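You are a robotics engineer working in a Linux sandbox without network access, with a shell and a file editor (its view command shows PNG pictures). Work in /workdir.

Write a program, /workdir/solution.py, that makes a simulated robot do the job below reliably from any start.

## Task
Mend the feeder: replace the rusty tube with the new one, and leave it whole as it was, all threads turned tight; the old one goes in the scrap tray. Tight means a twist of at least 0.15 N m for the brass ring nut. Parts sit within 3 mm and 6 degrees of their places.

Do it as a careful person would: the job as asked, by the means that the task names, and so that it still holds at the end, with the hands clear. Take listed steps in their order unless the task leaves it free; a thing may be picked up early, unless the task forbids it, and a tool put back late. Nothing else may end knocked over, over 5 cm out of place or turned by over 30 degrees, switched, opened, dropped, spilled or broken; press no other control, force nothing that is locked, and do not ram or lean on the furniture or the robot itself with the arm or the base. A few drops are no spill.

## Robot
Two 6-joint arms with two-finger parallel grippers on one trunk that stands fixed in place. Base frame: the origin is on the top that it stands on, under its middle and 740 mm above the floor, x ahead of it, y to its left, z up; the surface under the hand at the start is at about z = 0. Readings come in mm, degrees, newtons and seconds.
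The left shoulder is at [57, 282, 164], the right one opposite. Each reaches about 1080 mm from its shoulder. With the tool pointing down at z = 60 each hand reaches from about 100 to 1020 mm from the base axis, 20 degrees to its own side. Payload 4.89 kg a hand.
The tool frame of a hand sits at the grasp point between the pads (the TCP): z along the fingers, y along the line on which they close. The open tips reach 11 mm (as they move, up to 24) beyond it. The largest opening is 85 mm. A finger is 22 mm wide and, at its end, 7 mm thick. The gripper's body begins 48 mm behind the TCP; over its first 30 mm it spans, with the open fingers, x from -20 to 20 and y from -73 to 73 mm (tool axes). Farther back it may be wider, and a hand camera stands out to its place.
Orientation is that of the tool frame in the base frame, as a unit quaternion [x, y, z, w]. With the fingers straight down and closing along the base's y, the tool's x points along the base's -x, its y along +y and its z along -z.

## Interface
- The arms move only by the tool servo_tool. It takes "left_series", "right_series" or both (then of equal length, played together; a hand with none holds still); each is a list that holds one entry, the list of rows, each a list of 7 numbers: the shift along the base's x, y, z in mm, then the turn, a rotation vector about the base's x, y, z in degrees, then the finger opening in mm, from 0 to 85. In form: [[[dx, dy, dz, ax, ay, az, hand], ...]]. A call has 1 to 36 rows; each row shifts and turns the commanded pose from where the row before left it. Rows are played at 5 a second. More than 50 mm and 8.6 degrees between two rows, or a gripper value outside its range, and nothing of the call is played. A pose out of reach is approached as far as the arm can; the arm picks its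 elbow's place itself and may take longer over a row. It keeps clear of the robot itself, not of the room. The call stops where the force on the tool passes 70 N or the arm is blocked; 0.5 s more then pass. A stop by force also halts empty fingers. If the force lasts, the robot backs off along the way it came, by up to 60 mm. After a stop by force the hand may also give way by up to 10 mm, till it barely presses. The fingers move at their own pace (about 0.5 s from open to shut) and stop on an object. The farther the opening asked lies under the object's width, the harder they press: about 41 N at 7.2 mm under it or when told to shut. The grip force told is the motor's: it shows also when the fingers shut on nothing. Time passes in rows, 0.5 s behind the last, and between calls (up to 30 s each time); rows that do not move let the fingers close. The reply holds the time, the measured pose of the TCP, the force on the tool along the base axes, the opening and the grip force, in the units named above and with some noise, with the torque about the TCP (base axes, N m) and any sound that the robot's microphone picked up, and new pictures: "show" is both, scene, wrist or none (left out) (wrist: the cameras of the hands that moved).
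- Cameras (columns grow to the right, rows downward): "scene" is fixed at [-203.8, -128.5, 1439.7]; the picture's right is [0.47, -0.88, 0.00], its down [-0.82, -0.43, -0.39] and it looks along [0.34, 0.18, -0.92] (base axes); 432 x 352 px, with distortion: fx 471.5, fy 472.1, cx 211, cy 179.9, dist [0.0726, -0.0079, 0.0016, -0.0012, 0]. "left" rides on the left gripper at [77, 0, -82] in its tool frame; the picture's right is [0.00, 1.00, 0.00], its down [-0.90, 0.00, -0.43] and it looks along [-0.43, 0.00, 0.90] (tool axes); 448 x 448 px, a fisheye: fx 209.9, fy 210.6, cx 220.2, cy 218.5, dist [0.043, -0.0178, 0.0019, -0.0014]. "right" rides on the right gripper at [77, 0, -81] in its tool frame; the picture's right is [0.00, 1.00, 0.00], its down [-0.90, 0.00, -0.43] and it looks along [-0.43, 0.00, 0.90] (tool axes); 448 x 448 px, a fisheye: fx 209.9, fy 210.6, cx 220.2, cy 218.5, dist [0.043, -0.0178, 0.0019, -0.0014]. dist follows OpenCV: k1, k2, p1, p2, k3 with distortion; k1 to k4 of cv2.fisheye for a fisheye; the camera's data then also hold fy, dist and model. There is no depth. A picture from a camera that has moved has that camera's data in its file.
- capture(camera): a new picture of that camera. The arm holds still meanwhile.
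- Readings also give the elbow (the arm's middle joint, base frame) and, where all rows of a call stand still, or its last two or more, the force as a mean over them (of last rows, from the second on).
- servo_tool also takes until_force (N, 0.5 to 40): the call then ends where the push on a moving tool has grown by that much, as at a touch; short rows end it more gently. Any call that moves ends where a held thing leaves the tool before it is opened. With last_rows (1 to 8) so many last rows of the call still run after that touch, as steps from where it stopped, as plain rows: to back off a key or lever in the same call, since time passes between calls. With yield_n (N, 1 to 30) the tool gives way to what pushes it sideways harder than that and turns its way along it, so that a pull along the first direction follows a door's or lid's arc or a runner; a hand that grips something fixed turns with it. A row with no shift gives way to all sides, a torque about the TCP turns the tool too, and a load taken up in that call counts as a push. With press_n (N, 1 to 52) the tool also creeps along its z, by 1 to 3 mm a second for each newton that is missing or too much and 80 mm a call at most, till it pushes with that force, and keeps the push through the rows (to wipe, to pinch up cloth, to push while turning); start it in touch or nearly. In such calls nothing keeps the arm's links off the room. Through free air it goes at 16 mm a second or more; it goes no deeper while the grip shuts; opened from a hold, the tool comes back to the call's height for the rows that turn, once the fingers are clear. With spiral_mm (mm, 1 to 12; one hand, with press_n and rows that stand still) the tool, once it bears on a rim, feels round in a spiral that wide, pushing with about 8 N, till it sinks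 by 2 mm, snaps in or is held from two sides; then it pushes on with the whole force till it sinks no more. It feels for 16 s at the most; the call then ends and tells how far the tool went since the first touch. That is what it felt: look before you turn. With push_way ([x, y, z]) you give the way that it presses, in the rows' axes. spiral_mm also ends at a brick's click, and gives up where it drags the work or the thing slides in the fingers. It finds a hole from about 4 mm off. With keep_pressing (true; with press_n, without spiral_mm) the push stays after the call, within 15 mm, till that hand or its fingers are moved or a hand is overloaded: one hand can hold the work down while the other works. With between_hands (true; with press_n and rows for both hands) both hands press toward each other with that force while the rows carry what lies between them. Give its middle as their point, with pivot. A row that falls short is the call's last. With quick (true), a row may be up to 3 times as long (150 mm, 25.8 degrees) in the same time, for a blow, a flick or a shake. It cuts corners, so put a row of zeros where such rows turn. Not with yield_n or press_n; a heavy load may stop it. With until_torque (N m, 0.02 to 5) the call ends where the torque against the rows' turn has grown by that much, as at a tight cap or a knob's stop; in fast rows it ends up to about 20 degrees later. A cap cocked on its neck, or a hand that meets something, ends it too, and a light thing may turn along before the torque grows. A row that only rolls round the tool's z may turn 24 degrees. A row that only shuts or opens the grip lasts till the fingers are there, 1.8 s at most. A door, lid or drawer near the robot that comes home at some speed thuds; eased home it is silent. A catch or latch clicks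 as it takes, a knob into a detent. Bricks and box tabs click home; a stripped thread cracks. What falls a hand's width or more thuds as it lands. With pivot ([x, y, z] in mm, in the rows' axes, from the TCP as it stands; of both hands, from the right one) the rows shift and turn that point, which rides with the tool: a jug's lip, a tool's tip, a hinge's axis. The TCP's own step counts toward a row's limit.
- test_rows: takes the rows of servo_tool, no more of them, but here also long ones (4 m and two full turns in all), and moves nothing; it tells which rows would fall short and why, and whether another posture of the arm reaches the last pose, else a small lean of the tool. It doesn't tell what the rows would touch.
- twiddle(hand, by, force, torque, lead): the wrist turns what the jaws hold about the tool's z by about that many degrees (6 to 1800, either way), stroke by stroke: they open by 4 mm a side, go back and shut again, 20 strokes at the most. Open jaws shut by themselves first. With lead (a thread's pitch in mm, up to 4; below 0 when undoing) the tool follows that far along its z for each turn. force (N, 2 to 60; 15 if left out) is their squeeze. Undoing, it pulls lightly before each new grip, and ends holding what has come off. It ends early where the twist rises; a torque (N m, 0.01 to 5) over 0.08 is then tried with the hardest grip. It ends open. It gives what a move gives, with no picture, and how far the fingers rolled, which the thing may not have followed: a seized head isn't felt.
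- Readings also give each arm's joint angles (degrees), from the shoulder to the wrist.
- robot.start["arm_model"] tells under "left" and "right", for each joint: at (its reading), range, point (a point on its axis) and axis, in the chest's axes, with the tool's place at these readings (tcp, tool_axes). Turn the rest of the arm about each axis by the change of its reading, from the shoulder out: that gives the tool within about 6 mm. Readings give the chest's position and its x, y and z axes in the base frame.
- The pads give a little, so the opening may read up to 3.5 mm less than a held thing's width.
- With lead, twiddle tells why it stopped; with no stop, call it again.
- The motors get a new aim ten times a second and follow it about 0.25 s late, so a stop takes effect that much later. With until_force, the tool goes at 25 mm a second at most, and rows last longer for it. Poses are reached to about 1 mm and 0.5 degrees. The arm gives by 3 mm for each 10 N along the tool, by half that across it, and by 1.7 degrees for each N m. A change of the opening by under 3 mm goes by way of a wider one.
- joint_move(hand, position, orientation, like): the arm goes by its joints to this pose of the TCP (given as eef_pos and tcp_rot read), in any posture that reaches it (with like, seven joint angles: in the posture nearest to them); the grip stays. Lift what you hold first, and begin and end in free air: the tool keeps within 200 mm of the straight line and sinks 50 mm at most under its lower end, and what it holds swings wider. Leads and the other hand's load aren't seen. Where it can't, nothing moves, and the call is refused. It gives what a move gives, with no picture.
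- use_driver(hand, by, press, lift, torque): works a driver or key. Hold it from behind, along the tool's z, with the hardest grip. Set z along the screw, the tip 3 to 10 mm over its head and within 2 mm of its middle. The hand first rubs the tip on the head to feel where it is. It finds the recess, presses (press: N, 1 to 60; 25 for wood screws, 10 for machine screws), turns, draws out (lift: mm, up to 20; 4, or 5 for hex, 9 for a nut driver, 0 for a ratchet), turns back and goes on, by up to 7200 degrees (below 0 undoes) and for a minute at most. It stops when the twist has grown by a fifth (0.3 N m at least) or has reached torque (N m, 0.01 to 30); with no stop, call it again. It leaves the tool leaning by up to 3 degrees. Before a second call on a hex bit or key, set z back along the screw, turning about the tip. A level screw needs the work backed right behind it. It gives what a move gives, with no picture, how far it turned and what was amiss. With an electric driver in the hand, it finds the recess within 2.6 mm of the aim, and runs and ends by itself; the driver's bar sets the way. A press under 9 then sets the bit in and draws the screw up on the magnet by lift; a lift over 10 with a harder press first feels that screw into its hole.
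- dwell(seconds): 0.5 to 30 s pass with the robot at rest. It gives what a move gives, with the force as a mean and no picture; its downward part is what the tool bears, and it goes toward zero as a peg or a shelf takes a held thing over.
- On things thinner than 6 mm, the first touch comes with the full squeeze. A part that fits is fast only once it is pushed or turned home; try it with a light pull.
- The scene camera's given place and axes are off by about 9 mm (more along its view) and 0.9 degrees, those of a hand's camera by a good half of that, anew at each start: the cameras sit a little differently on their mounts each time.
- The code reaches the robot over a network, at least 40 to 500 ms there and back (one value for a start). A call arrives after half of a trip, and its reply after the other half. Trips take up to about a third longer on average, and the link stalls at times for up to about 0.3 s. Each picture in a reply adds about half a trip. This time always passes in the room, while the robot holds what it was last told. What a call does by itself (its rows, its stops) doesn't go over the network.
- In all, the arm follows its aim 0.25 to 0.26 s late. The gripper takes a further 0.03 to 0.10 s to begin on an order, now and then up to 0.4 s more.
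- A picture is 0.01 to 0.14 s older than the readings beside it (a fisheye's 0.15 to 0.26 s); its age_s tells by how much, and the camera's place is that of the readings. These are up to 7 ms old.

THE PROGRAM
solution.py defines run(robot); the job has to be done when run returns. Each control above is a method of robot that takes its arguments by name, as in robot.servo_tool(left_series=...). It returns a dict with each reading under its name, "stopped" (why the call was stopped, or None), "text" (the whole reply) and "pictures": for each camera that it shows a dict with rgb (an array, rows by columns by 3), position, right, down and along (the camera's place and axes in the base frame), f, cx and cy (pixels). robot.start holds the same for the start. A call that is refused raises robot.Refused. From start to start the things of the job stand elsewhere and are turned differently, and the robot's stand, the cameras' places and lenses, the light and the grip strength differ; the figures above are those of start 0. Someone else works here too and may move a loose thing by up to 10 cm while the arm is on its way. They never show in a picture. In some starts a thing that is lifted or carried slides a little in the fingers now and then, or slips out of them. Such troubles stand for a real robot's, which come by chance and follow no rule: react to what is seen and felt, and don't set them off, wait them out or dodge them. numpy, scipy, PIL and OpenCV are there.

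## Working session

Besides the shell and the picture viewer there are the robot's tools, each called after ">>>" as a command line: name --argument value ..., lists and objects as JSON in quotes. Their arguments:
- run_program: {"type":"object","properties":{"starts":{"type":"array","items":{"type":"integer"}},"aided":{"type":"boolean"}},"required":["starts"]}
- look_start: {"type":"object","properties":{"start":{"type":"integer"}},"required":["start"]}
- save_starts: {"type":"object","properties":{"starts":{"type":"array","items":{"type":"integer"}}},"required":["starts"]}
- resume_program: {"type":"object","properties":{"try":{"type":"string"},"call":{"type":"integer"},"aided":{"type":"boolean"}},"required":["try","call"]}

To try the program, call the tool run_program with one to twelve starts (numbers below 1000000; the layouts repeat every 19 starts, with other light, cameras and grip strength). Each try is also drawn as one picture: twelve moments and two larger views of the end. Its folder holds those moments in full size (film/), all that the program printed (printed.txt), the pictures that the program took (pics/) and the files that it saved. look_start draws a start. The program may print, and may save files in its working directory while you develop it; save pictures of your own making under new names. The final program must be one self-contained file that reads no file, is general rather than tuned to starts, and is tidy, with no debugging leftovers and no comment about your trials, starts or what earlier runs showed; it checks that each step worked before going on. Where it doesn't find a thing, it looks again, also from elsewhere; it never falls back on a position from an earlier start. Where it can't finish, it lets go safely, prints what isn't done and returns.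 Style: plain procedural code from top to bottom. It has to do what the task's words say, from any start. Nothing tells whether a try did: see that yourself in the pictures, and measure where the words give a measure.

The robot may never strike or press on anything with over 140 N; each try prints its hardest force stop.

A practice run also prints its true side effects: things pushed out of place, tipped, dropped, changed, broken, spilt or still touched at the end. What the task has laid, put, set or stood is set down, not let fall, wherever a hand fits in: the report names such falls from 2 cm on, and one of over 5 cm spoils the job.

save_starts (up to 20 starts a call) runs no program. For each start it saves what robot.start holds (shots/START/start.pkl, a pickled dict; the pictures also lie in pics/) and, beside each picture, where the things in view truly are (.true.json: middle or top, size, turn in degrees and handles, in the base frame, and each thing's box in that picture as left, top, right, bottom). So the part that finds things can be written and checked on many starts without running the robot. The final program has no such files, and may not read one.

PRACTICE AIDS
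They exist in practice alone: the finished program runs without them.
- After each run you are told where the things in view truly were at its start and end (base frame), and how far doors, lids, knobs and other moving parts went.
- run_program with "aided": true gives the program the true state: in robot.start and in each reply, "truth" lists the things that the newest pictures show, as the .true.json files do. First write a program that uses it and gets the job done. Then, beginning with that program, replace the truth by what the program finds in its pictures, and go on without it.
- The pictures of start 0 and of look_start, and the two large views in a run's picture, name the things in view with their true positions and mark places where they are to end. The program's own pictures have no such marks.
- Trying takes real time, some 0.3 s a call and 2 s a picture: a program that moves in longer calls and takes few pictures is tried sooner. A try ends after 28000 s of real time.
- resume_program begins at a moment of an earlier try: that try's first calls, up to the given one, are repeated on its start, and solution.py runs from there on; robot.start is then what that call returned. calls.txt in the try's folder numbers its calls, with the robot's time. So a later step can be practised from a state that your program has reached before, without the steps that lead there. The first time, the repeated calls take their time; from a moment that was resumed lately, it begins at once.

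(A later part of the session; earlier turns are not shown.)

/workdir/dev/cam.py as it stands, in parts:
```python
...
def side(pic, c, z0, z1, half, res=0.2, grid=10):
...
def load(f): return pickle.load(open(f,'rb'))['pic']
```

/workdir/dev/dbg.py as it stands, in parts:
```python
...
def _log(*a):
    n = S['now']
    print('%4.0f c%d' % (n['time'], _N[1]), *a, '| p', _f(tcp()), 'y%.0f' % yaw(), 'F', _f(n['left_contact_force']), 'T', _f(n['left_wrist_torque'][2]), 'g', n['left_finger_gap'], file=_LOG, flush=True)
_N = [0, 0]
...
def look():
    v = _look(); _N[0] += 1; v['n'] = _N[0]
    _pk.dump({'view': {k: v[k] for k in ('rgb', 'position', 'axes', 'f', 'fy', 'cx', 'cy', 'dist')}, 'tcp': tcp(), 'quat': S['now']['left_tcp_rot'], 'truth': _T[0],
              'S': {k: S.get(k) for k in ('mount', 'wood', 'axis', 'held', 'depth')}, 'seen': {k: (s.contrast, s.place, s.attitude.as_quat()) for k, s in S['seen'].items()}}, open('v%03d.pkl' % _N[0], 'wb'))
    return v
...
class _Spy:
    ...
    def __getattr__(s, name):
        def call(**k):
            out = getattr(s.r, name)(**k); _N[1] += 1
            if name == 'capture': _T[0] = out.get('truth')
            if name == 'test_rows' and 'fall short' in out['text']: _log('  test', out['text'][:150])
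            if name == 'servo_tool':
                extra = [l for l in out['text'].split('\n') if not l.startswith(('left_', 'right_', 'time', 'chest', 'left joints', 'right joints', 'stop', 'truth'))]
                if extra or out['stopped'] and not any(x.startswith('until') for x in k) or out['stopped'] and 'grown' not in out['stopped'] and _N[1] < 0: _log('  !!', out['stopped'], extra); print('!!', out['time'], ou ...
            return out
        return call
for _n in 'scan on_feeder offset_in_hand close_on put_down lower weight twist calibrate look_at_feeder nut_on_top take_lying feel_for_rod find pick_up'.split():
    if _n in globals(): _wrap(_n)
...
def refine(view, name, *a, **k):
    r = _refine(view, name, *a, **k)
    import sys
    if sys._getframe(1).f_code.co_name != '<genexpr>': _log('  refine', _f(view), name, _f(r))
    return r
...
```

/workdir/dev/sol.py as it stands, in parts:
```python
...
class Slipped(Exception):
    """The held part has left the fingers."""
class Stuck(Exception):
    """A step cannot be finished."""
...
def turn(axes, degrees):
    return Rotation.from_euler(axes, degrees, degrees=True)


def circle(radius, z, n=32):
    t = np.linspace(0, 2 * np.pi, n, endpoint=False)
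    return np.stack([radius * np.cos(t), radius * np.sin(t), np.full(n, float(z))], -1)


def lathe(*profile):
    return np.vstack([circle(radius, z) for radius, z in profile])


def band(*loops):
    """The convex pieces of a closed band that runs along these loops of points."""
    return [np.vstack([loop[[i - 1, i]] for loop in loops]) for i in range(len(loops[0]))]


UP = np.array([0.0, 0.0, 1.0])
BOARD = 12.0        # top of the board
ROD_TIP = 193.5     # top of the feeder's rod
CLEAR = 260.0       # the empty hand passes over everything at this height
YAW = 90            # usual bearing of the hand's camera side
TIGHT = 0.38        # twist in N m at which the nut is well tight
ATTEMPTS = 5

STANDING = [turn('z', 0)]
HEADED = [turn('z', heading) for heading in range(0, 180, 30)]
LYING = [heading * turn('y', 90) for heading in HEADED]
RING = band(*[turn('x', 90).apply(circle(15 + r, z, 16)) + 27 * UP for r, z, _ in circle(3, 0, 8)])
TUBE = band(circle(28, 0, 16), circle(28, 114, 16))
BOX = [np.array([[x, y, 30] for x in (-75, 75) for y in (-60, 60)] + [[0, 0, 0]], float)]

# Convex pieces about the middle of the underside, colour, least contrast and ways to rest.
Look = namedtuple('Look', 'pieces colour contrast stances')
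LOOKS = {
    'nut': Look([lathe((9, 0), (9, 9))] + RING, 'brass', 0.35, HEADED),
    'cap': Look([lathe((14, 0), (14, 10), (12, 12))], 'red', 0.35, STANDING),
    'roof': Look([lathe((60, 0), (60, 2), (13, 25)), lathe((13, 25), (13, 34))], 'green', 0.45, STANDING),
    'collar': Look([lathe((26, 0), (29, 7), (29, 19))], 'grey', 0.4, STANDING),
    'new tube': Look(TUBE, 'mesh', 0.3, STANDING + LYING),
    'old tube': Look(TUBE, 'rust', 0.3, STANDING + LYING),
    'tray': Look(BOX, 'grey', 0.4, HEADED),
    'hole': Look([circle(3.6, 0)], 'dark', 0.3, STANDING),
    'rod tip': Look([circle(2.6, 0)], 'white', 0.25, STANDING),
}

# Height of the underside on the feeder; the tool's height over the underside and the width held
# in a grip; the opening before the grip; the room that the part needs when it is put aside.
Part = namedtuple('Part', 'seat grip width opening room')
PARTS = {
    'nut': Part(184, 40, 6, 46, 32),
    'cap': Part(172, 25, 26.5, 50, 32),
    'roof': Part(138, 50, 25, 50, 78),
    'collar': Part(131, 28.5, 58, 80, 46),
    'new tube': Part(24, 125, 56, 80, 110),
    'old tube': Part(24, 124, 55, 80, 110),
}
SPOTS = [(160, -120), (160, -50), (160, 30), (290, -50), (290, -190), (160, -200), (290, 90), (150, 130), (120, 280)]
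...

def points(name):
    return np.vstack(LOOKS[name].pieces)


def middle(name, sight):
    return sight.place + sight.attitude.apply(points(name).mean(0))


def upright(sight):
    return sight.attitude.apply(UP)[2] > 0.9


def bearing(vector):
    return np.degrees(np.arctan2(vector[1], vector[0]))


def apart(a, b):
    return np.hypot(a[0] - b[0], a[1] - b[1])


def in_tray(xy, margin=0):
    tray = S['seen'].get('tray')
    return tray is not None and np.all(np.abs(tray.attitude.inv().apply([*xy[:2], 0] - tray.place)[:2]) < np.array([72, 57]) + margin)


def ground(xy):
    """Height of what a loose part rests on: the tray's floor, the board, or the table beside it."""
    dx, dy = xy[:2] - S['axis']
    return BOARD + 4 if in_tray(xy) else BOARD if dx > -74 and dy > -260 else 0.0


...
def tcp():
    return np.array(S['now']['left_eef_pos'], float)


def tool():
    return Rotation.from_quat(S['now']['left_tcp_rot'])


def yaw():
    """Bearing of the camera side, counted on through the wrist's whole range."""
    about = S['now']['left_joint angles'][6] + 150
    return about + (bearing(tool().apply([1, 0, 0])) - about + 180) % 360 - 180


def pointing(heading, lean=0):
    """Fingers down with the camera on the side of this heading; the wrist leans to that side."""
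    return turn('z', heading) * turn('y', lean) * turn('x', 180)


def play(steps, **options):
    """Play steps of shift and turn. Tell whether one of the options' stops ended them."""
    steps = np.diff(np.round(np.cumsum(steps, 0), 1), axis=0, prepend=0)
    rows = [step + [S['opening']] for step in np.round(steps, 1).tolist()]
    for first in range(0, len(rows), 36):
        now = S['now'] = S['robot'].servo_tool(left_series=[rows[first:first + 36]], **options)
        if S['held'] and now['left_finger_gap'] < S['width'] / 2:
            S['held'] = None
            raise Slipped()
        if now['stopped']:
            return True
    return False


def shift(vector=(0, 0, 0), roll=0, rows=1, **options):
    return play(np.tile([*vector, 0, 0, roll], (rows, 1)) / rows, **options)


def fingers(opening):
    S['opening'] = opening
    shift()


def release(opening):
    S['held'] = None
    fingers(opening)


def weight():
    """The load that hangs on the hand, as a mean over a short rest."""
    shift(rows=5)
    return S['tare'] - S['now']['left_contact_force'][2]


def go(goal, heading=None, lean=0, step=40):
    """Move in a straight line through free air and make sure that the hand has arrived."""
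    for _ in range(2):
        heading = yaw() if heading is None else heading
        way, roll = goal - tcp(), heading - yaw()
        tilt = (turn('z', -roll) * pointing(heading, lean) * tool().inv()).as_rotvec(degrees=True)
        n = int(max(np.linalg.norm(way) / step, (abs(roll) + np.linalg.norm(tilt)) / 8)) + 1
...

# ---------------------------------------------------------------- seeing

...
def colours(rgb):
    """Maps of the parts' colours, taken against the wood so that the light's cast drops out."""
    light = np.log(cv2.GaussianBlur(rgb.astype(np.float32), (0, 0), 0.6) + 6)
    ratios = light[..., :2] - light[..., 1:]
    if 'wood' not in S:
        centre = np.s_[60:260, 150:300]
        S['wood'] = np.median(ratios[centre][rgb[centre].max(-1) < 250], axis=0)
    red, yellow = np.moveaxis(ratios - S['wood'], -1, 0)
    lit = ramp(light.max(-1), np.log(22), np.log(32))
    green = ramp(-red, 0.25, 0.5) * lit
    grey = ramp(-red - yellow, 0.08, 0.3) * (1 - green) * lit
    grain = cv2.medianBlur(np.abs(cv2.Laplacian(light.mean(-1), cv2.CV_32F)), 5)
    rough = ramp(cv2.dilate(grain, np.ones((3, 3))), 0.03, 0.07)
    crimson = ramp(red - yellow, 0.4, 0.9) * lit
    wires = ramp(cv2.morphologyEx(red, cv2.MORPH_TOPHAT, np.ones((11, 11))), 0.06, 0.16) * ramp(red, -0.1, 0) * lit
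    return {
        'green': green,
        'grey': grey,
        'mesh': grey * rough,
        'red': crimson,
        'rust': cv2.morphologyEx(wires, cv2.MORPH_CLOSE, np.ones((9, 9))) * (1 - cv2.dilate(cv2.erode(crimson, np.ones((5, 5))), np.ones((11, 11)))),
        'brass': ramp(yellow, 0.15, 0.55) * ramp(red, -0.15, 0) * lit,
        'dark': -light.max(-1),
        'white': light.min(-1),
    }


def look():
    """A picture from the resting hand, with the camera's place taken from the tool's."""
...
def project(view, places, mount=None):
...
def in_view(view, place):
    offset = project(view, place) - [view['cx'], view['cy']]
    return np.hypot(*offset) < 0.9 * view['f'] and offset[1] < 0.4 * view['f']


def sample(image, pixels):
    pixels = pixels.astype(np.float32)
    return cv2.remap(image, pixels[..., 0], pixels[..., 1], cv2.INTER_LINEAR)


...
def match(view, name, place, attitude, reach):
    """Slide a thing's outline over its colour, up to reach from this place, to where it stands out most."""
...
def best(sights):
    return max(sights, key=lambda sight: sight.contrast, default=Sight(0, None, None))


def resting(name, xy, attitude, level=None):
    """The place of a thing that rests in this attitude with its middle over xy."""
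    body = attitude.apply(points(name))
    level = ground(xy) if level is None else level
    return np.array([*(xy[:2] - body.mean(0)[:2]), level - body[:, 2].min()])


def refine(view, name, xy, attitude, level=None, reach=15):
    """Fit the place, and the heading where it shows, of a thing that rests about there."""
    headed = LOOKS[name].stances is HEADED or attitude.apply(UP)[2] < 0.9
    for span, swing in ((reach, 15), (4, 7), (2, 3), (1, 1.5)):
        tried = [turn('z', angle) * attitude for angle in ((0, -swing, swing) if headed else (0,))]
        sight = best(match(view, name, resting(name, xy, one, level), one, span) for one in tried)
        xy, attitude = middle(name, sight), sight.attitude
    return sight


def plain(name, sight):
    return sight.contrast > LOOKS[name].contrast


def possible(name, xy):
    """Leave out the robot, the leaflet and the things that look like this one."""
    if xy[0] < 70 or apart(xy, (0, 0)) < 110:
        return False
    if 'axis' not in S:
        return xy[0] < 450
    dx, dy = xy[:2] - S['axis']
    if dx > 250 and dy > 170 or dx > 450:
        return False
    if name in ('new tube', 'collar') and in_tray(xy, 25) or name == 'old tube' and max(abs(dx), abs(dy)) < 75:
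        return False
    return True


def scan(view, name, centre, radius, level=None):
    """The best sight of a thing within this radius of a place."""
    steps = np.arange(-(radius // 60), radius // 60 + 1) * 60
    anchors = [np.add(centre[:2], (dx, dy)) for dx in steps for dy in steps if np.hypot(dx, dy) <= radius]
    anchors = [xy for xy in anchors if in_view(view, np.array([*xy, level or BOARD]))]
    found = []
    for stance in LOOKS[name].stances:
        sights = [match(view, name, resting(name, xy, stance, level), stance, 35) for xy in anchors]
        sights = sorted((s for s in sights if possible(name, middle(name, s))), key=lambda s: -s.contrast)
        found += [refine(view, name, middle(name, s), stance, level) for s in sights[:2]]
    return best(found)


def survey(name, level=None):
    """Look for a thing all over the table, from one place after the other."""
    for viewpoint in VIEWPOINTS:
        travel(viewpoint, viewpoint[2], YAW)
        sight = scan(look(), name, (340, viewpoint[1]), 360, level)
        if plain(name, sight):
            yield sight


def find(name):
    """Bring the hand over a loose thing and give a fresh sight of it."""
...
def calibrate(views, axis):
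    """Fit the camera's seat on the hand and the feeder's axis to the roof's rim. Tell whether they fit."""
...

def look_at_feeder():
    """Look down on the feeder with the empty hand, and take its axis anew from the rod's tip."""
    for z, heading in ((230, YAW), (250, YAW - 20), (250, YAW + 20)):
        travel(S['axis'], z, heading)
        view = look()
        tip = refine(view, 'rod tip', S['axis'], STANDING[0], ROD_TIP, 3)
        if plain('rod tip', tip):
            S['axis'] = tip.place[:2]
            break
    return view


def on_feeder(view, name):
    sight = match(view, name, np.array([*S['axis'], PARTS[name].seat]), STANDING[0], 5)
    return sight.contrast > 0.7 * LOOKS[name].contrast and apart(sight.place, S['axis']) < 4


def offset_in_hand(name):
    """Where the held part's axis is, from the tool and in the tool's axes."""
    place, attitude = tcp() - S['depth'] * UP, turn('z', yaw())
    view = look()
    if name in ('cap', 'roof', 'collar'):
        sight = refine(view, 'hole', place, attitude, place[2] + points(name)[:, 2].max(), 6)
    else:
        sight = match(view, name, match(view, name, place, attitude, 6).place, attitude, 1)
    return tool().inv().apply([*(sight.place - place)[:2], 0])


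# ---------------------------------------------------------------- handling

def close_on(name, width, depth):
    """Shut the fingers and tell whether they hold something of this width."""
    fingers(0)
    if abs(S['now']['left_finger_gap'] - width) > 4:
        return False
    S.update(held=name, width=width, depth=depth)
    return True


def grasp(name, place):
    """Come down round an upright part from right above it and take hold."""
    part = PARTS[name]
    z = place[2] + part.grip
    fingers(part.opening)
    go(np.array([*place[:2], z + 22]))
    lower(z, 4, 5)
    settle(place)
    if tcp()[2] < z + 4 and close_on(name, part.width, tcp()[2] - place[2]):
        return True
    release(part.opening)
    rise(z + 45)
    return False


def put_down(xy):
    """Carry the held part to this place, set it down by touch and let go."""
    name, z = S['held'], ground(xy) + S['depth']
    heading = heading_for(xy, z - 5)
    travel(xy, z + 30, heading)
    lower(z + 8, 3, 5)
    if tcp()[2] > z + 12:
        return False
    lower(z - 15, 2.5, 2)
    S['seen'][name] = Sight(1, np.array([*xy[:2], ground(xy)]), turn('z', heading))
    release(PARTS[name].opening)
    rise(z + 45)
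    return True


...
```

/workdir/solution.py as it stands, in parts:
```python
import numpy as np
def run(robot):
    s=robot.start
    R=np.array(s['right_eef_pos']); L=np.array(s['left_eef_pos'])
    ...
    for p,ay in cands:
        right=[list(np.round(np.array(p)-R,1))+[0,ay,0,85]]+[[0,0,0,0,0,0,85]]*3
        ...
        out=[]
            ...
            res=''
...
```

View /workdir/dev/m.png

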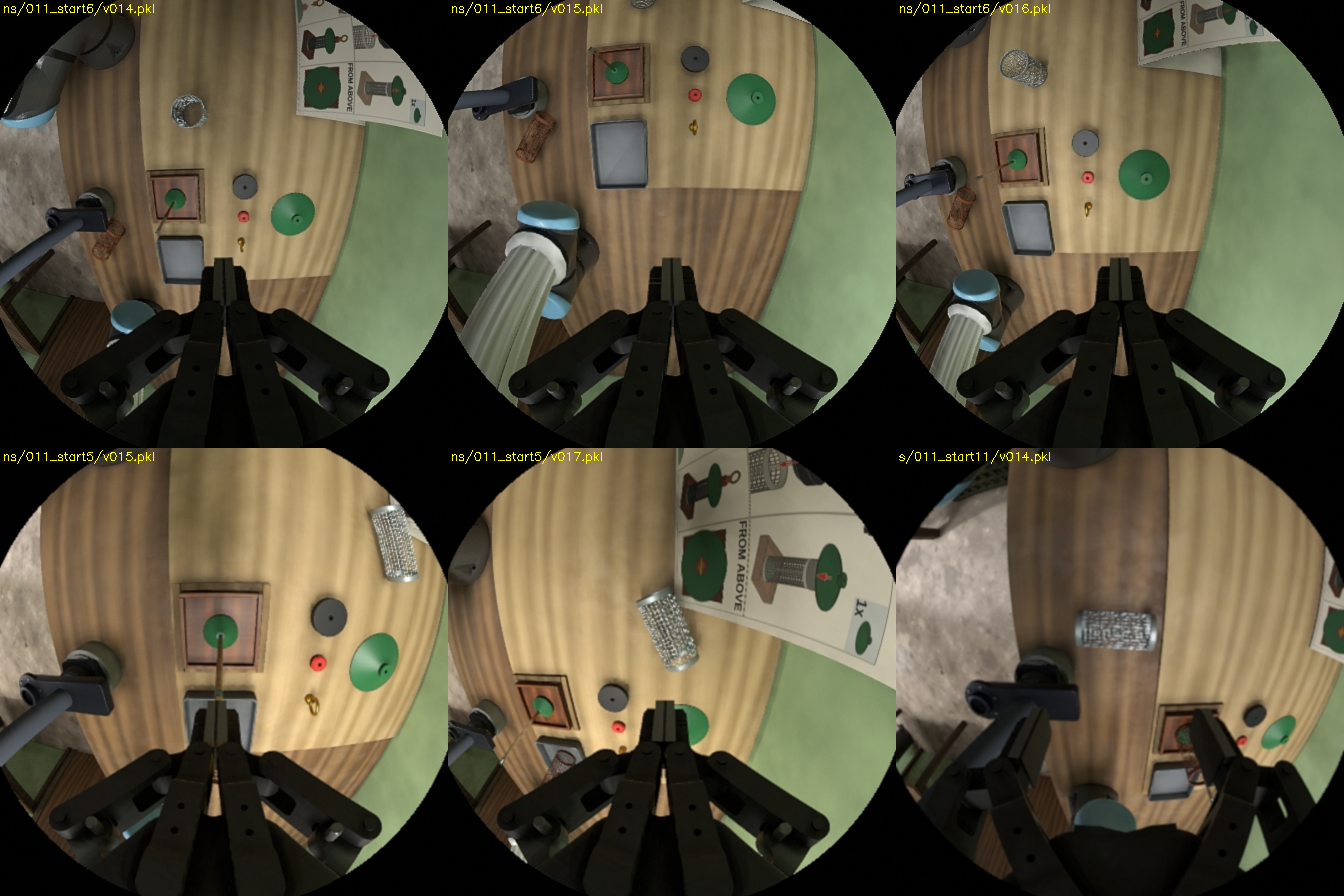

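```bash
cd /workdir/dev && cp sol.py sol_v1.py && python3 - <<'EOF'
src=open('sol.py').read()
def between(a,b): 
    i=src.index(a); j=src.index(b,i); return i,j
def rep(a,b,new):
    global src
    i,j=between(a,b); src=src[:i]+new+src[j:]
def sub(a,b):
    global src
    assert src.count(a)==1,(a,src.count(a)); src=src.replace(a,b)

rep("UP = np.array","def points(name)",'''UP = np.array([0.0, 0.0, 1.0])
BOARD = 12.0        # top of the board
ROD_TIP = 193.5     # top of the feeder's rod
CLEAR = 260.0       # the empty hand passes over everything at this height
LOW = 68.0          # a carried part passes over the small things at this height
YAW = 90            # usual bearing of the hand's camera side
TIGHT = 0.35        # twist in N m at which the nut is well tight
ATTEMPTS = 5

STANDING = [turn('z', 0)]
HEADED = [turn('z', heading) for heading in range(0, 180, 30)]
LYING = [heading * turn('y', 90) for heading in HEADED]
FLAT = [turn('z', heading) * turn('y', 100) * turn('z', 90) for heading in range(0, 360, 30)]
OVERTURNED = [turn('y', 180)]
RING = band(*[turn('x', 90).apply(circle(15 + r, z, 16)) + 27 * UP for r, z, _ in circle(3, 0, 8)])
TUBE = band(circle(28, 0, 16), circle(28, 114, 16))
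BOX = [np.array([[x, y, 30] for x in (-75, 75) for y in (-60, 60)] + [[0, 0, 0]], float)]

# Convex pieces about the middle of the underside, colour, least contrast, and the ways to rest:
# as it should, and after a fall.
Look = namedtuple('Look', 'pieces colour contrast stances tumbled')
LOOKS = {
    'nut': Look([lathe((9, 0), (9, 9))] + RING, 'brass', 0.35, HEADED, FLAT),
    'cap': Look([lathe((14, 0), (14, 10), (12, 12))], 'red', 0.35, STANDING, LYING + OVERTURNED),
    'roof': Look([lathe((60, 0), (60, 2), (13, 25)), lathe((13, 25), (13, 34))], 'green', 0.45, STANDING, []),
    'collar': Look([lathe((26, 0), (26, 7)), lathe((29, 7), (29, 19))], 'smooth', 0.4, STANDING, LYING + OVERTURNED),
    'new tube': Look(TUBE, 'mesh', 0.3, STANDING, LYING),
    'old tube': Look(TUBE, 'rust', 0.25, STANDING, LYING),
    'tray': Look(BOX, 'grey', 0.55, HEADED, []),
    'hole': Look([circle(3.6, 0)], 'dark', 0.3, STANDING, []),
    'rod tip': Look([circle(2.6, 0)], 'white', 0.4, STANDING, []),
}

# Height of the underside on the feeder; the tool's height over the underside and the width held
# in an upright grip; how far up the part is widest, and that width; the room it needs on the board.
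Part = namedtuple('Part', 'seat grip width waist girth room')
PARTS = {
    'nut': Part(184, 40, 6, 27, 36, 32),
    'cap': Part(172, 25, 26.5, 6, 26.5, 32),
    'roof': Part(138, 50, 25, 1, 120, 78),
    'collar': Part(131, 28.5, 58, 13, 58, 46),
    'new tube': Part(24, 125, 56, 57, 56, 110),
    'old tube': Part(24, 124, 55, 57, 55, 110),
}

# Places on the board, from the feeder's axis.
LANE = 160
LEAFLET = np.array([270, 196])
OPEN_SPOT = (150, 340)
SPOTS = [(250, -95), (250, -30), (370, 0), (250, 50), (340, -100), (170, -110), (170, 120), (160, 250), (160, 400)]

VIEWPOINTS = [(330, 100, 400), (330, -180, 400), (450, 0, 400), (330, 280, 400), (190, -80, 400), (360, 480, 400)]
HEADINGS = [YAW + swing for swing in (0, -40, 40, -80, 80, 130, 180)]

Sight = namedtuple('Sight', 'contrast place attitude')
S = {}


''')
sub('''def apart(a, b):''','''def heading_of(sight, axis=(1, 0, 0)):
    """The one of the two bearings along a thing's axis that is nearer to the usual one."""
    return YAW + (bearing(sight.attitude.apply(axis)) - YAW + 90) % 180 - 90


def apart(a, b):''')

rep("def play(steps","# ---------------------------------------------------------------- seeing",'''def play(steps, **options):
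    """Play steps of shift and turn. Tell whether one of the options' stops ended them."""
    steps = np.diff(np.round(np.cumsum(steps, 0), 1), axis=0, prepend=0)
    rows = [step + [S['opening']] for step in np.round(steps, 1).tolist()]
    for first in range(0, len(rows), 36):
        now = S['now'] = S['robot'].servo_tool(left_series=[rows[first:first + 36]], **options)
        if S['held'] and now['left_finger_gap'] < S['width'] / 2:
            S['unsettled'].add(S['held'])
            release()
            raise Slipped()
        if now['stopped']:
            return True
    return False


def shift(vector=(0, 0, 0), roll=0, rows=1, **options):
    return play(np.tile([*vector, 0, 0, roll], (rows, 1)) / rows, **options)


def fingers(opening):
    S['opening'] = opening
    shift()


def open_for(width):
    fingers(min(max(width + 24, 46), 85))


def release():
    S['held'] = None
    open_for(S['width'])


def weight():
    """The load that hangs on the hand, as a mean over a short rest."""
    shift(rows=7)
    return -S['now']['left_contact_force'][2]


def twist():
    shift(rows=4)
    return S['now']['left_wrist_torque'][2]


def go(goal, heading=None, lean=0):
    """Move in a straight line through free air and make sure that the hand has arrived."""
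    for _ in range(3):
        heading = yaw() if heading is None else heading
        way, roll = goal - tcp(), heading - yaw()
        tilt = (turn('z', -roll) * pointing(heading, lean) * tool().inv()).as_rotvec(degrees=True)
        n = int(max(np.linalg.norm(way) / (20 if S['held'] else 35), (abs(roll) + np.linalg.norm(tilt)) / 8)) + 1
        path = [turn('z', roll * i / n) * Rotation.from_rotvec(tilt * i / n, degrees=True) for i in range(n + 1)]
        if play([[*way / n, *(b * a.inv()).as_rotvec(degrees=True)] for a, b in zip(path, path[1:])]):
            shift(rows=3)
        if np.linalg.norm(goal - tcp()) < 6 and abs(heading - yaw()) < 6:
            return
    raise Stuck('the hand cannot get to %s' % np.round(goal))


def rise(z):
    way = z - tcp()[2]
    if way > 1 and shift(way * UP, rows=int(way / (15 if S['held'] else 30)) + 1):
        shift(rows=3)


def carry(xy, heading):
    """Carry the held part along a lane in front of the feeder, low except where something tall stands."""
    lane = S['axis'][0] + LANE
    corners = [tcp()[:2], (lane, tcp()[1]), (lane, xy[1]), xy[:2]]
    tall = [S['axis']] + [middle(name, sight) for name, sight in S['seen'].items() if 'tube' in name]
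    reach = 90 if S['depth'] > 100 else LANE - 15
    for start, end in zip(corners, corners[1:]):
        if apart(start, end) > 5:
            crowded = any(apart(place, thing) < reach for place in np.linspace(start, end, 20) for thing in tall)
            z = (ROD_TIP + 15 if crowded else LOW) + S['depth']
            rise(z)
            if tcp()[2] > z + 30:
                go(np.array([*start, z]))
            go(np.array([*end, z]), heading)


def travel(xy, z, heading):
    """Go up, across and down again."""
    if apart(xy, tcp()) > 15 or abs(heading - yaw()) > 15:
        if S['held']:
            carry(xy, heading)
        else:
            rise(max(z, CLEAR))
            go(np.array([*xy[:2], max(z, CLEAR, min(tcp()[2], 340))]), heading)
    go(np.array([*xy[:2], z]), heading)


def settle(xy):
    """Work off the joints' slack until the tool is over this place."""
    for _ in range(6):
        if apart(xy, tcp()) < 0.5:
            return
        shift([*0.8 * (xy[:2] - tcp()[:2]), 0])


def lower(z, force=3, step=3):
    """Go straight down to this height. Tell whether a touch came first."""
    way = tcp()[2] - z
    return way > 0 and shift(-way * UP, rows=int(way / step) + 1, until_force=force)


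def clearance(xy, heading):
    """How far the hand's sides and its camera keep off the feeder and the leaflet, up to what is enough."""
    corners = xy[:2] - S['axis'] + turn('z', heading).apply([[100, 0, 0], [0, 73, 0], [0, -73, 0]])[:, :2]
    return min(15, np.hypot(*corners.T).min() - 60, (LEAFLET - corners).max(1).min())


def reachable(xy, z, headings=HEADINGS):
    """The first of the clearest headings with which the arm can come down at this place, or None."""
    high = max(tcp()[2], CLEAR)
    for heading in sorted(headings, key=lambda heading: -clearance(xy, heading)):
        rows = [[0, 0, high - tcp()[2], 0, 0, 0], [*(xy[:2] - tcp()[:2]), 0, 0, 0, heading - yaw()], [0, 0, z - high, 0, 0, 0]]
        reply = S['robot'].test_rows(left_series=[[np.round(row, 1).tolist() + [80] for row in rows]])
        if 'fall short' not in reply['text']:
            return heading
    return None


def heading_for(xy, z, headings=HEADINGS):
    heading = reachable(xy, z, headings)
    if heading is None:
        raise Stuck('the arm does not reach %s' % np.round(xy[:2]))
    return heading


''')
sub("""        'mesh': grey * rough,
""","""        'mesh': grey * rough,
        'smooth': grey * (1 - cv2.morphologyEx(rough, cv2.MORPH_OPEN, np.ones((17, 17)))),
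""")
sub("headed = LOOKS[name].stances is HEADED or attitude.apply(UP)[2] < 0.9","headed = LOOKS[name].stances is HEADED or abs(attitude.apply(UP)[2]) < 0.9")
rep("def possible(name","def survey(name",'''def possible(name, xy):
    """Leave out the robot, the leaflet and the things that look like this one."""
    if xy[0] < 0 or apart(xy, (0, 0)) < 80:
        return False
    if 'axis' not in S:
        return xy[0] < 450
    offset = xy[:2] - S['axis']
    if np.all(offset > LEAFLET - 10) or offset[0] > 450:
        return False
    if name in ('new tube', 'collar') and in_tray(xy, 25) or name == 'old tube' and np.abs(offset).max() < 60:
        return False
    return True


def stances(name):
    return LOOKS[name].stances + (LOOKS[name].tumbled if name in S['unsettled'] else [])


def scan(view, name, centre, radius, level=None):
    """The best sight of a thing within this radius of a place."""
    steps = np.arange(-(radius // 60), radius // 60 + 1) * 60
    anchors = [np.add(centre[:2], (dx, dy)) for dx in steps for dy in steps if np.hypot(dx, dy) <= radius]
    anchors = [xy for xy in anchors if in_view(view, np.array([*xy, level or BOARD]))]
    found = []
    for stance in stances(name):
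        sights = [match(view, name, resting(name, xy, stance, level), stance, 35) for xy in anchors]
        sights = sorted((s for s in sights if possible(name, middle(name, s))), key=lambda s: -s.contrast)
        found += [refine(view, name, middle(name, s), stance, level) for s in sights[:2]]
    return best(found)


''')
rep("def look_at_feeder","def offset_in_hand",'''def on_feeder(name):
    """Look down on the feeder, take its axis anew from the rod's tip, and give the sight of this part on it, or None."""
    for heading in (YAW, YAW - 25, YAW + 25):
        travel(S['axis'], CLEAR if name == 'nut' else 230, heading)
        view = S['bench'] = look()
        tip = refine(view, 'rod tip', S['axis'], STANDING[0], ROD_TIP, 3)
        if name != 'nut' and plain('rod tip', tip):
            S['axis'] = tip.place[:2]
        sight = best(refine(view, name, S['axis'], stance, PARTS[name].seat, 4) for stance in LOOKS[name].stances)
        if plain(name, sight) and apart(sight.place, S['axis']) < 15:
            return sight
    return None


''')
i=src.index("# ---------------------------------------------------------------- handling")
src=src[:i]+'''# ---------------------------------------------------------------- handling

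def close_on(name, width, underside):
    """Shut the fingers and tell whether they hold something of this width."""
    S['width'] = width
    fingers(0)
    if abs(S['now']['left_finger_gap'] - width) > 4.5:
        release()
        return False
    S.update(held=name, depth=tcp()[2] - underside)
    S['seen'].pop(name, None)
    return True


def grasp(name, place):
    """Come down round an upright part from right above it and take hold."""
    part = PARTS[name]
    z = place[2] + part.grip
    open_for(part.width)
    go(np.array([*place[:2], z + 25]))
    lower(z, 4, 5)
    if tcp()[2] < z + 4:
        settle(place)
        if close_on(name, part.width, place[2]):
            return True
    rise(z + 45)
    return False


def grasp_tumbled(name, sight, heading, lean=0):
    """Take a part that is not upright across its waist, with the wrist leaning toward the heading."""
    part, body = PARTS[name], sight.place + sight.attitude.apply(points(name))
    ahead, back = turn('z', heading).apply([1, 0, 0]), -pointing(heading, lean).apply(UP)
    tips = sight.place + sight.attitude.apply(part.waist * UP) - 12 * back
    tips[2] = max(tips[2], body[:, 2].min() + 2.5 + 11 * np.sin(np.radians(lean)))
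    if lean:
        along = (body - tips) @ ahead
        tips += max(0, along.min() + 10.5, along.max() - 37) * ahead
    goal = tips + (24 - (part.girth / 2 - 6) ** 2 / 105) * back
    open_for(part.girth)
    travel(goal + 70 * back, goal[2] + 90, heading)
    go(goal + 55 * back, heading, lean)
    shift(goal - tcp(), rows=12, until_force=4)
    if np.linalg.norm(goal - tcp()) < 20:
        settle(goal)
        if close_on(name, part.girth, body[:, 2].min()):
            return True
    go(goal + 70 * back, heading, lean)
    return False


def put_down(xy, headings=HEADINGS):
    """Carry the held part to this place, set it down by touch and let go."""
    name, z = S['held'], ground(xy) + S['depth']
    travel(xy, z + 35, heading_for(xy, z - 5, headings))
    lower(z + 8, 3, 5)
    if tcp()[2] > z + 20:
        return False
    lower(z - 15, 2.5, 2)
    release()
    S['seen'][name] = Sight(1, np.array([*xy[:2], ground(xy)]), STANDING[0])
    rise(z + 45)
    return True


def free_spots(name):
    """Places beside the feeder that showed bare board last time, with room for this part and the hand."""
    view, room = S['bench'], PARTS[name].room
    things = sum(view[colour] for colour in ('green', 'red', 'brass', 'grey'))
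    for spot in S['axis'] + SPOTS:
        area = np.stack([circle(radius, BOARD) for radius in np.linspace(3, min(room, 70), 8)]) + [*spot, 0]
        crowded = any(apart(spot, middle(other, sight)) < room + PARTS[other].room
                      for other, sight in S['seen'].items() if other in PARTS)
        if not crowded and not in_tray(spot, room) and sample(things, project(view, area)).mean() < 0.08:
            if reachable(spot, BOARD + 20) is not None:
                yield spot


def put_aside():
    name = S['held']
    if not any(put_down(spot) for spot in free_spots(name)):
        raise Stuck('there is no free place for the %s' % name)


def take_as_it_lies(name, sight):
    """Take a tumbled part from above, if it can be with its top toward the camera's side."""
    top, centre = sight.attitude.apply(UP), middle(name, sight)
    heading = heading_of(sight, UP)
    headings = [heading, heading + 180, heading - 180]
    if top[2] < -0.9:
        headings = HEADINGS
    elif name == 'nut':
        headings.sort(key=lambda heading: turn('z', -heading).apply(top)[0] < 0)
    return grasp_tumbled(name, sight, heading_for(centre, centre[2] + 10, headings))


def stand_up(name, sight):
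    """One step toward righting a tumbled part: lay it ready in the open, or there give it a quarter turn."""
    spot, top = S['axis'] + OPEN_SPOT, sight.attitude.apply(UP)
    heading = YAW if top[2] < -0.9 else bearing(top) if name == 'nut' else heading_of(sight, UP)
    if apart(middle(name, sight), spot) > 30 or abs(heading - YAW) > 15:
        if take_as_it_lies(name, sight) and not put_down(spot, [YAW]):
            put_aside()
    elif grasp_tumbled(name, sight, heading, 35):
        body = sight.place + sight.attitude.apply(points(name))
        z = BOARD + ((tcp() - body) @ turn('z', heading).apply([1, 0, 0])).max()
        rise(z + 45)
        go(tcp(), heading, -55)
        lower(z + 10, 3, 5)
        lower(z - 10, 2.5, 2)
        release()
        S['seen'][name] = Sight(1, np.array([*tcp()[:2], BOARD]), STANDING[0])
        go(tcp() - 70 * tool().apply(UP), heading, -55)
        rise(CLEAR)
        go(tcp(), heading)


def pick_up(name):
    """Find a loose part, wherever and however it rests by now, and take it from above."""
    part = PARTS[name]
    for _ in range(2 * ATTEMPTS):
        sight = find(name)
        if upright(sight):
            z, heading = sight.place[2] + part.grip, heading_of(sight)
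            open_for(part.width)
            travel(sight.place, z + 45, heading_for(sight.place, z, [heading, heading + 180] if name == 'nut' else HEADINGS))
            close = refine(look(), name, sight.place, sight.attitude)
            if plain(name, close) and apart(close.place, sight.place) < 8 and grasp(name, close.place):
                return
            S['unsettled'].add(name)
        elif name != 'old tube':
            stand_up(name, sight)
        elif take_as_it_lies(name, sight):
            return
    raise Stuck('the %s cannot be picked up' % name)


def threaded():
    """Pull on the held nut. While its thread holds, the whole feeder hangs on it."""
    for pulled in (4, 8):
        shift(4 * UP)
        if weight() > 2.2:
            shift(-pulled * UP)
            return True
    return False


def regrip_nut(roll, lift):
    """Let go of the nut, roll the wrist back by half a turn and take it again."""
    underside = tcp()[2] + lift - S['depth']
    release()
    shift(lift * UP, roll, 8)
    return close_on('nut', PARTS['nut'].width, underside)


def lift_off(name, sight):
    """Take a part that shows on the feeder, by half turns if it is the nut, and lift it over the rod."""
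    place = sight.place if apart(sight.place, S['axis']) > 4 else np.array([*S['axis'], sight.place[2]])
    if name == 'nut':
        go(tcp(), YAW + (heading_of(sight) - YAW + 135) % 180 - 135)
    if not grasp(name, place):
        return False
    if name == 'nut':
        for _ in range(24):
            shift(0.5 * UP, 180, 8)
            if not threaded():
                break
            if not regrip_nut(-180, 0):
                return False
        else:
            raise Stuck('the nut does not come off')
    rise(ROD_TIP + 15 + S['depth'])
    return True


def fetch(name):
    """Take a part from the feeder, or else from wherever it is. Tell whether the hand has it."""
    sight = None if name in S['seen'] else on_feeder(name)
    if sight:
        return lift_off(name, sight)
    pick_up(name)
    return True


def feel_for_rod(name, heading):
    """Bring the held part's hole over the rod and try around there until it goes on."""
    clear = ROD_TIP + S['depth']
    travel(S['axis'], clear + 20, YAW)
    aim = S['axis'] - pointing(heading).apply(offset_in_hand(name))[:2]
    touch, drop = (clear - 14, 4) if name == 'roof' else (clear, 1.2 if name == 'nut' else 4)
    go(np.array([*aim, clear + 20]), heading)
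    lower(touch + 5, 3, 5)
    tries = sorted((aim + (dx, dy) for dx in np.arange(-4, 4.1, 0.25) for dy in np.arange(-4, 4.1, 0.25)), key=lambda xy: apart(xy, aim))
    for _ in range(12):
        settle(tries[0])
        lower(touch - 7, 3, 2)
        if tcp()[2] < touch - drop:
            return True
        tries = [xy for xy in tries if apart(xy, tcp()) > 1.2]
        shift(5 * UP, rows=2)
    return False


def drive_nut():
    """Turn the held nut in to the end of the wrist's stroke. Tell whether it has come tight."""
    for _ in range(12):
        way = yaw() - YAW
        if way < 4:
            break
        if shift(-way / 300 * UP, -way, int(way / 12) + 1, until_torque=0.25):
            shift(roll=-10, rows=3)
        for _ in range(15):
            torque = twist()
            if torque > TIGHT:
                return True
            if torque < 0.13:
                break
            shift(roll=-5, rows=2)
    return False


# ---------------------------------------------------------------- the steps of the job
# Each step tells whether it is done; one that is not, or that loses its part, is begun again.

def find_feeder(name):
    """Find the feeder by its roof and look at it from all sides, which also shows how the camera sits."""
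    for sight in survey(name, PARTS[name].seat):
        views = [look()]
        for z, heading in ((335, YAW - 90), (CLEAR, YAW + 180), (CLEAR, YAW)):
            travel(sight.place, z, heading)
            views.append(look())
        if calibrate(views, sight.place[:2]):
            for other, view in (('tray', views[1]), ('new tube', views[0])):
                sight = scan(view, other, view['position'], 360)
                S['seen'][other] = sight if plain(other, sight) else find(other)
            return True
    return False


def take_off(name):
    """Take a part off the feeder and put it aside. One that has fallen is looked for when it is needed."""
    sight = on_feeder(name)
    if not sight:
        return name in S['unsettled']
    if not lift_off(name, sight):
        return False
    put_aside()
    return True


def scrap(name):
    """Set the old tube down in the tray."""
    find('new tube')
    tray = find('tray')
    if not fetch(name):
        return False
    if not put_down(tray.place, [heading_of(tray)] + HEADINGS):
        put_aside()
        return False
    return in_tray(middle(name, find(name)), -15)


def put_on(name):
    """Thread a part on the rod and let it down on its seat."""
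    if not fetch(name):
        return False
    z = PARTS[name].seat + S['depth']
    if name == 'new tube':
        travel(S['axis'], z + 40, YAW)
        settle(S['axis'])
    if name == 'new tube' or feel_for_rod(name, YAW):
        lower(z + 8, 4, 5)
        lower(z - 8, 4, 2)
    if tcp()[2] < z + 4:
        release()
    else:
        rise(ROD_TIP + 15 + S['depth'])
        put_aside()
    sight = on_feeder(name)
    return name not in S['seen'] and sight and apart(sight.place, S['axis']) < 4


def screw_on(name):
    """Start the nut on the rod, turn it home by half turns and tighten it."""
    if not fetch(name):
        return False
    if feel_for_rod(name, YAW + 180):
        for stroke in range(24):
            shift(-UP)
            if drive_nut():
                if tcp()[2] - S['depth'] > PARTS[name].seat + 3.5:
                    raise Stuck('the nut is tight before it is home')
                release()
                return on_feeder(name)
            if stroke == 2 and not threaded():
                break
            if not regrip_nut(180, 1.1):
                return False
        else:
            raise Stuck('the nut does not get tight')
    rise(ROD_TIP + 15 + S['depth'])
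    put_aside()
    return False


def see_through(step, name):
    for _ in range(ATTEMPTS):
        try:
            if step(name):
                return
        except Slipped:
            pass
    raise Stuck('it does not work out with the %s' % name)


def park_right_arm():
    """Hold the right hand up high, out of the left one's way."""
    way = np.array([350, -150, 950]) - S['now']['right_eef_pos']
    row = np.round(way / 20, 1).tolist() + [0, -4.5, 0, 85]
    S['now'] = S['robot'].servo_tool(right_series=[[row] * 20])


def withdraw():
    """Set down what is still held and take the hand away."""
    try:
        if S['held'] and apart(tcp(), S['axis']) > 15:
            put_aside()
    except (Slipped, Stuck):
        pass
    if S['held']:
        lower(S['depth'] - 10)
        release()
    rise(400)


def run(robot):
    steps = [
        ('find the feeder', find_feeder, 'roof'),
        ('unscrew the nut', take_off, 'nut'),
        ('take off the cap', take_off, 'cap'),
        ('take off the roof', take_off, 'roof'),
        ('take off the collar', take_off, 'collar'),
        ('put the old tube in the tray', scrap, 'old tube'),
        ('put on the new tube', put_on, 'new tube'),
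        ('put on the collar', put_on, 'collar'),
        ('put on the roof', put_on, 'roof'),
        ('put on the cap', put_on, 'cap'),
        ('screw on the nut', screw_on, 'nut'),
    ]
    S.clear()
    S.update(robot=robot, now=robot.start, opening=85, held=None, mount=np.zeros(6), seen={}, unsettled={'new tube'})
    try:
        park_right_arm()
        while steps:
            see_through(*steps[0][1:])
            steps.pop(0)
        print('The feeder is mended.')
    except (Stuck, robot.Refused) as reason:
        print('Stopped: %s. Not done: %s.' % (reason, ', '.join(step[0] for step in steps)))
    withdraw()
'''
open('sol.py','w').write(src)
EOF
cat > off.py <<'EOF'
import sol,pickle,glob,numpy as np,cv2
from sol import *
np.set_printoptions(precision=2,suppress=True,linewidth=200)
NAMES={'nut':'brass ring nut','cap':'red rain cap','roof':'feeder roof','collar':'black collar','new tube':'new tube','old tube':'rusty tube'}
def W(f):
    D=pickle.load(open(f,'rb')); S.clear(); S.update({k:v for k,v in D['S'].items() if v is not None}); S['held']=D['S']['held']
    S.setdefault('unsettled',{'new tube'})
    S['seen']={k:Sight(c,p,Rotation.from_quat(q)) for k,(c,p,q) in D['seen'].items()}
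    S['now']={'left_eef_pos':D['tcp'],'left_tcp_rot':D['quat'],'left_joint angles':[0]*7}
    v=D['view']; v['truth']={t['name']:t for t in D['truth'] or [] if 'centre' in t}; v.update(colours(v['rgb'])); return v
EOF
cat > t9.py <<'EOF'
from off import *
import collections
R=collections.defaultdict(list)
for f in sorted(glob.glob('../runs/011_start*/v*.pkl')):
    v=W(f)
    if 'axis' not in S or S['held'] or apart(tcp(),S['axis'])>6 or tcp()[2]>270: continue
    T=v['truth']; on={n:(NAMES[n] in T and apart(T[NAMES[n]]['centre'],S['axis'])<5) for n in NAMES}
    order=['nut','cap','roof','collar','old tube','new tube']
    top=next((n for n in order if on[n]),None)
    for n in order:
        if n==top: k='on'
        elif not on[n] and (top is None or order.index(n)<order.index(top)): k='off'
        else: continue
        if n=='nut' and tcp()[2]<250 and k=='on': continue
        s=best(refine(v,n,S['axis'],st,PARTS[n].seat,4) for st in LOOKS[n].stances)
        R[n,k].append((round(s.contrast,2),round(apart(s.place,S['axis']),1),f[16:-4].replace('start','')))
    if top=='collar' or top=='new tube':
        pass
for k in sorted(R):
    a=sorted(R[k]); print(k,len(a),a[:3] if k[1]=='on' else a[-3:],'maxoff',max(x[1] for x in a) if k[1]=='on' else '')
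EOF
python3 t9.py
```

```text
('cap', 'off') 45 [(0.0, np.float64(23.1), 't6/v009'), (0.0, np.float64(23.2), 't5/v008'), (0.0, np.float64(23.2), 't5/v011')] maxoff 
('cap', 'on') 15 [(0.66, np.float64(0.7), 't12/v027'), (0.66, np.float64(0.8), 't9/v007'), (0.66, np.float64(1.0), 't11/v007')] maxoff 1.3
('collar', 'off') 15 [(0.03, np.float64(23.7), 't11/v015'), (0.04, np.float64(17.3), 't6/v013'), (0.1, np.float64(6.2), 't12/v015')] maxoff 
('collar', 'on') 15 [(0.58, np.float64(2.4), 't6/v009'), (0.64, np.float64(1.6), 't4/v009'), (0.64, np.float64(2.2), 't12/v019')] maxoff 2.5
('new tube', 'off') 2 [(0.06, np.float64(7.5), 't5/v015'), (0.07, np.float64(8.8), 't6/v013')] maxoff 
('new tube', 'on') 4 [(0.42, np.float64(1.5), 't12/v015'), (0.45, np.float64(0.1), 't10/v015'), (0.48, np.float64(1.2), 't3/v015')] maxoff 1.5
('nut', 'off') 60 [(0.03, np.float64(17.7), 't5/v011'), (0.04, np.float64(15.7), 't8/v013'), (0.04, np.float64(19.0), 't6/v011')] maxoff 
('nut', 'on') 12 [(0.65, np.float64(0.7), 't12/v006'), (0.67, np.float64(0.2), 't10/v006'), (0.68, np.float64(0.3), 't5/v006')] maxoff 1.4
('old tube', 'off') 6 [(0.05, np.float64(15.0), 't10/v015'), (0.06, np.float64(5.4), 't5/v015'), (0.08, np.float64(9.9), 't6/v013')] maxoff 
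('old tube', 'on') 9 [(0.38, np.float64(1.4), 't12/v011'), (0.41, np.float64(1.7), 't11/v015'), (0.43, np.float64(1.6), 't10/v011')] maxoff 2.8
('roof', 'off') 30 [(0.02, np.float64(23.1), 't3/v015'), (0.06, np.float64(23.2), 't5/v015'), (0.06, np.float64(23.7), 't6/v013')] maxoff 
('roof', 'on') 15 [(0.81, np.float64(0.9), 't5/v008'), (0.83, np.float64(1.3), 't1/v023'), (0.84, np.float64(0.3), 't12/v023')] maxoff 1.3
```

```bash
cd /workdir/dev && python3 - <<'EOF'
s=open('sol.py').read()
s=s.replace("sight and apart(sight.place, S['axis']) < 4\n","sight and apart(sight.place, S['axis']) < 5\n")
open('sol.py','w').write(s)
d=open('dbg.py').read()
d=d.replace("('mount', 'wood', 'axis', 'held', 'depth')","('mount', 'wood', 'axis', 'held', 'depth', 'unsettled')")
d=d.replace("'scan on_feeder offset_in_hand close_on put_down lower weight twist calibrate look_at_feeder nut_on_top take_lying feel_for_rod find pick_up'","'scan on_feeder offset_in_hand close_on put_down lower weight twist calibrate grasp_tumbled stand_up feel_for_rod find pick_up take_off scrap put_on screw_on heading_for'")
d=d.replace("if sys._getframe(1).f_code.co_name != '<genexpr>':","if sys._getframe(1).f_code.co_name not in ('<genexpr>', '<listcomp>', 'scan'):")
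d=d.replace("""            out = getattr(s.r, name)(**k); _N[1] += 1""","""            if name == 'servo_tool' and 'left_series' in k and '_drop' in globals(): k = _drop(k)
            out = getattr(s.r, name)(**k); _N[1] += 1""")
d=d.replace("print('!!', out['time'], out['stopped'], extra)","print('!!', out['time'], S['held'], str(out['stopped'])[:60], str(extra)[:90])")
open('dbg.py','w').write(d)
EOF
cat > drops.py <<'EOF'
import pickle,sys
plan=eval(sys.argv[1])
keys={}
for st,p in plan.items():
    d=pickle.load(open('/workdir/shots/%d/start.pkl'%st,'rb')); keys[tuple(round(x/3) for x in d['left_eef_pos'])]=p; keys[tuple(round(x/3) for x in d['left_eef_pos'])]=(d['left_eef_pos'],p)
print('''
_PLAN = %r
def _drop(k):
    if 'plan' not in S:
        S['plan'] = [list(x) for pos, p in _PLAN if np.linalg.norm(np.array(pos) - S['robot'].start['left_eef_pos']) < 3 for x in p]
    rows = [list(r) for r in k['left_series'][0]]
    if not S['held'] or 'axis' not in S: return k
    path = tcp() + np.cumsum(np.array(rows)[:, :3], 0)
    d0, d = apart(tcp(), S['axis']), np.array([apart(p, S['axis']) for p in path])
    for item in S['plan']:
        name, way, dist = item
        if name == S['held'] and (d0 < 20 and d[-1] > 140 if way == 'off' else d0 > 140 and d[-1] < 20):
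            i = int(np.argmin(abs(d - dist)))
            rows = rows[:i + 2]
            for r in rows[i:]: r[6] = 85
            rows += [[0] * 6 + [85]] * 2 + [[0] * 6 + [0]] * 4
            S['plan'].remove(item); print('DROP', item, S['now']['time']); _log('DROP', item)
            return dict(k, left_series=[rows])
    return k
''' % [(list(v[0]),v[1]) for v in keys.values()])
EOF
python3 drops.py "{0:[('nut','off',40),('old tube','off',60),('cap','on',30)],1:[('cap','off',30),('new tube','on',70),('nut','on',50)],3:[('collar','off',25),('old tube','off',35),('roof','on',120)],10:[('nut','off',120),('collar','off',60),('new tube','on',35)],12:[('cap','off',70),('roof','off',50),('old tube','off',100)],13:[('nut','off',20),('collar','on',40),('cap','on',110)],14:[('old tube','off',80),('new tube','on',110),('nut','on',30)],15:[('roof','off',80),('collar','off',110),('cap','on',50)]}" > drop_plan.py && cat sol.py dbg.py drop_plan.py > ../solution.py && python3 -m pyflakes sol.py; python3 -c "import ast;ast.parse(open('../solution.py').read())"; wc -l sol.py
```

```text
903 sol.py
python3.13: No module named pyflakes
```

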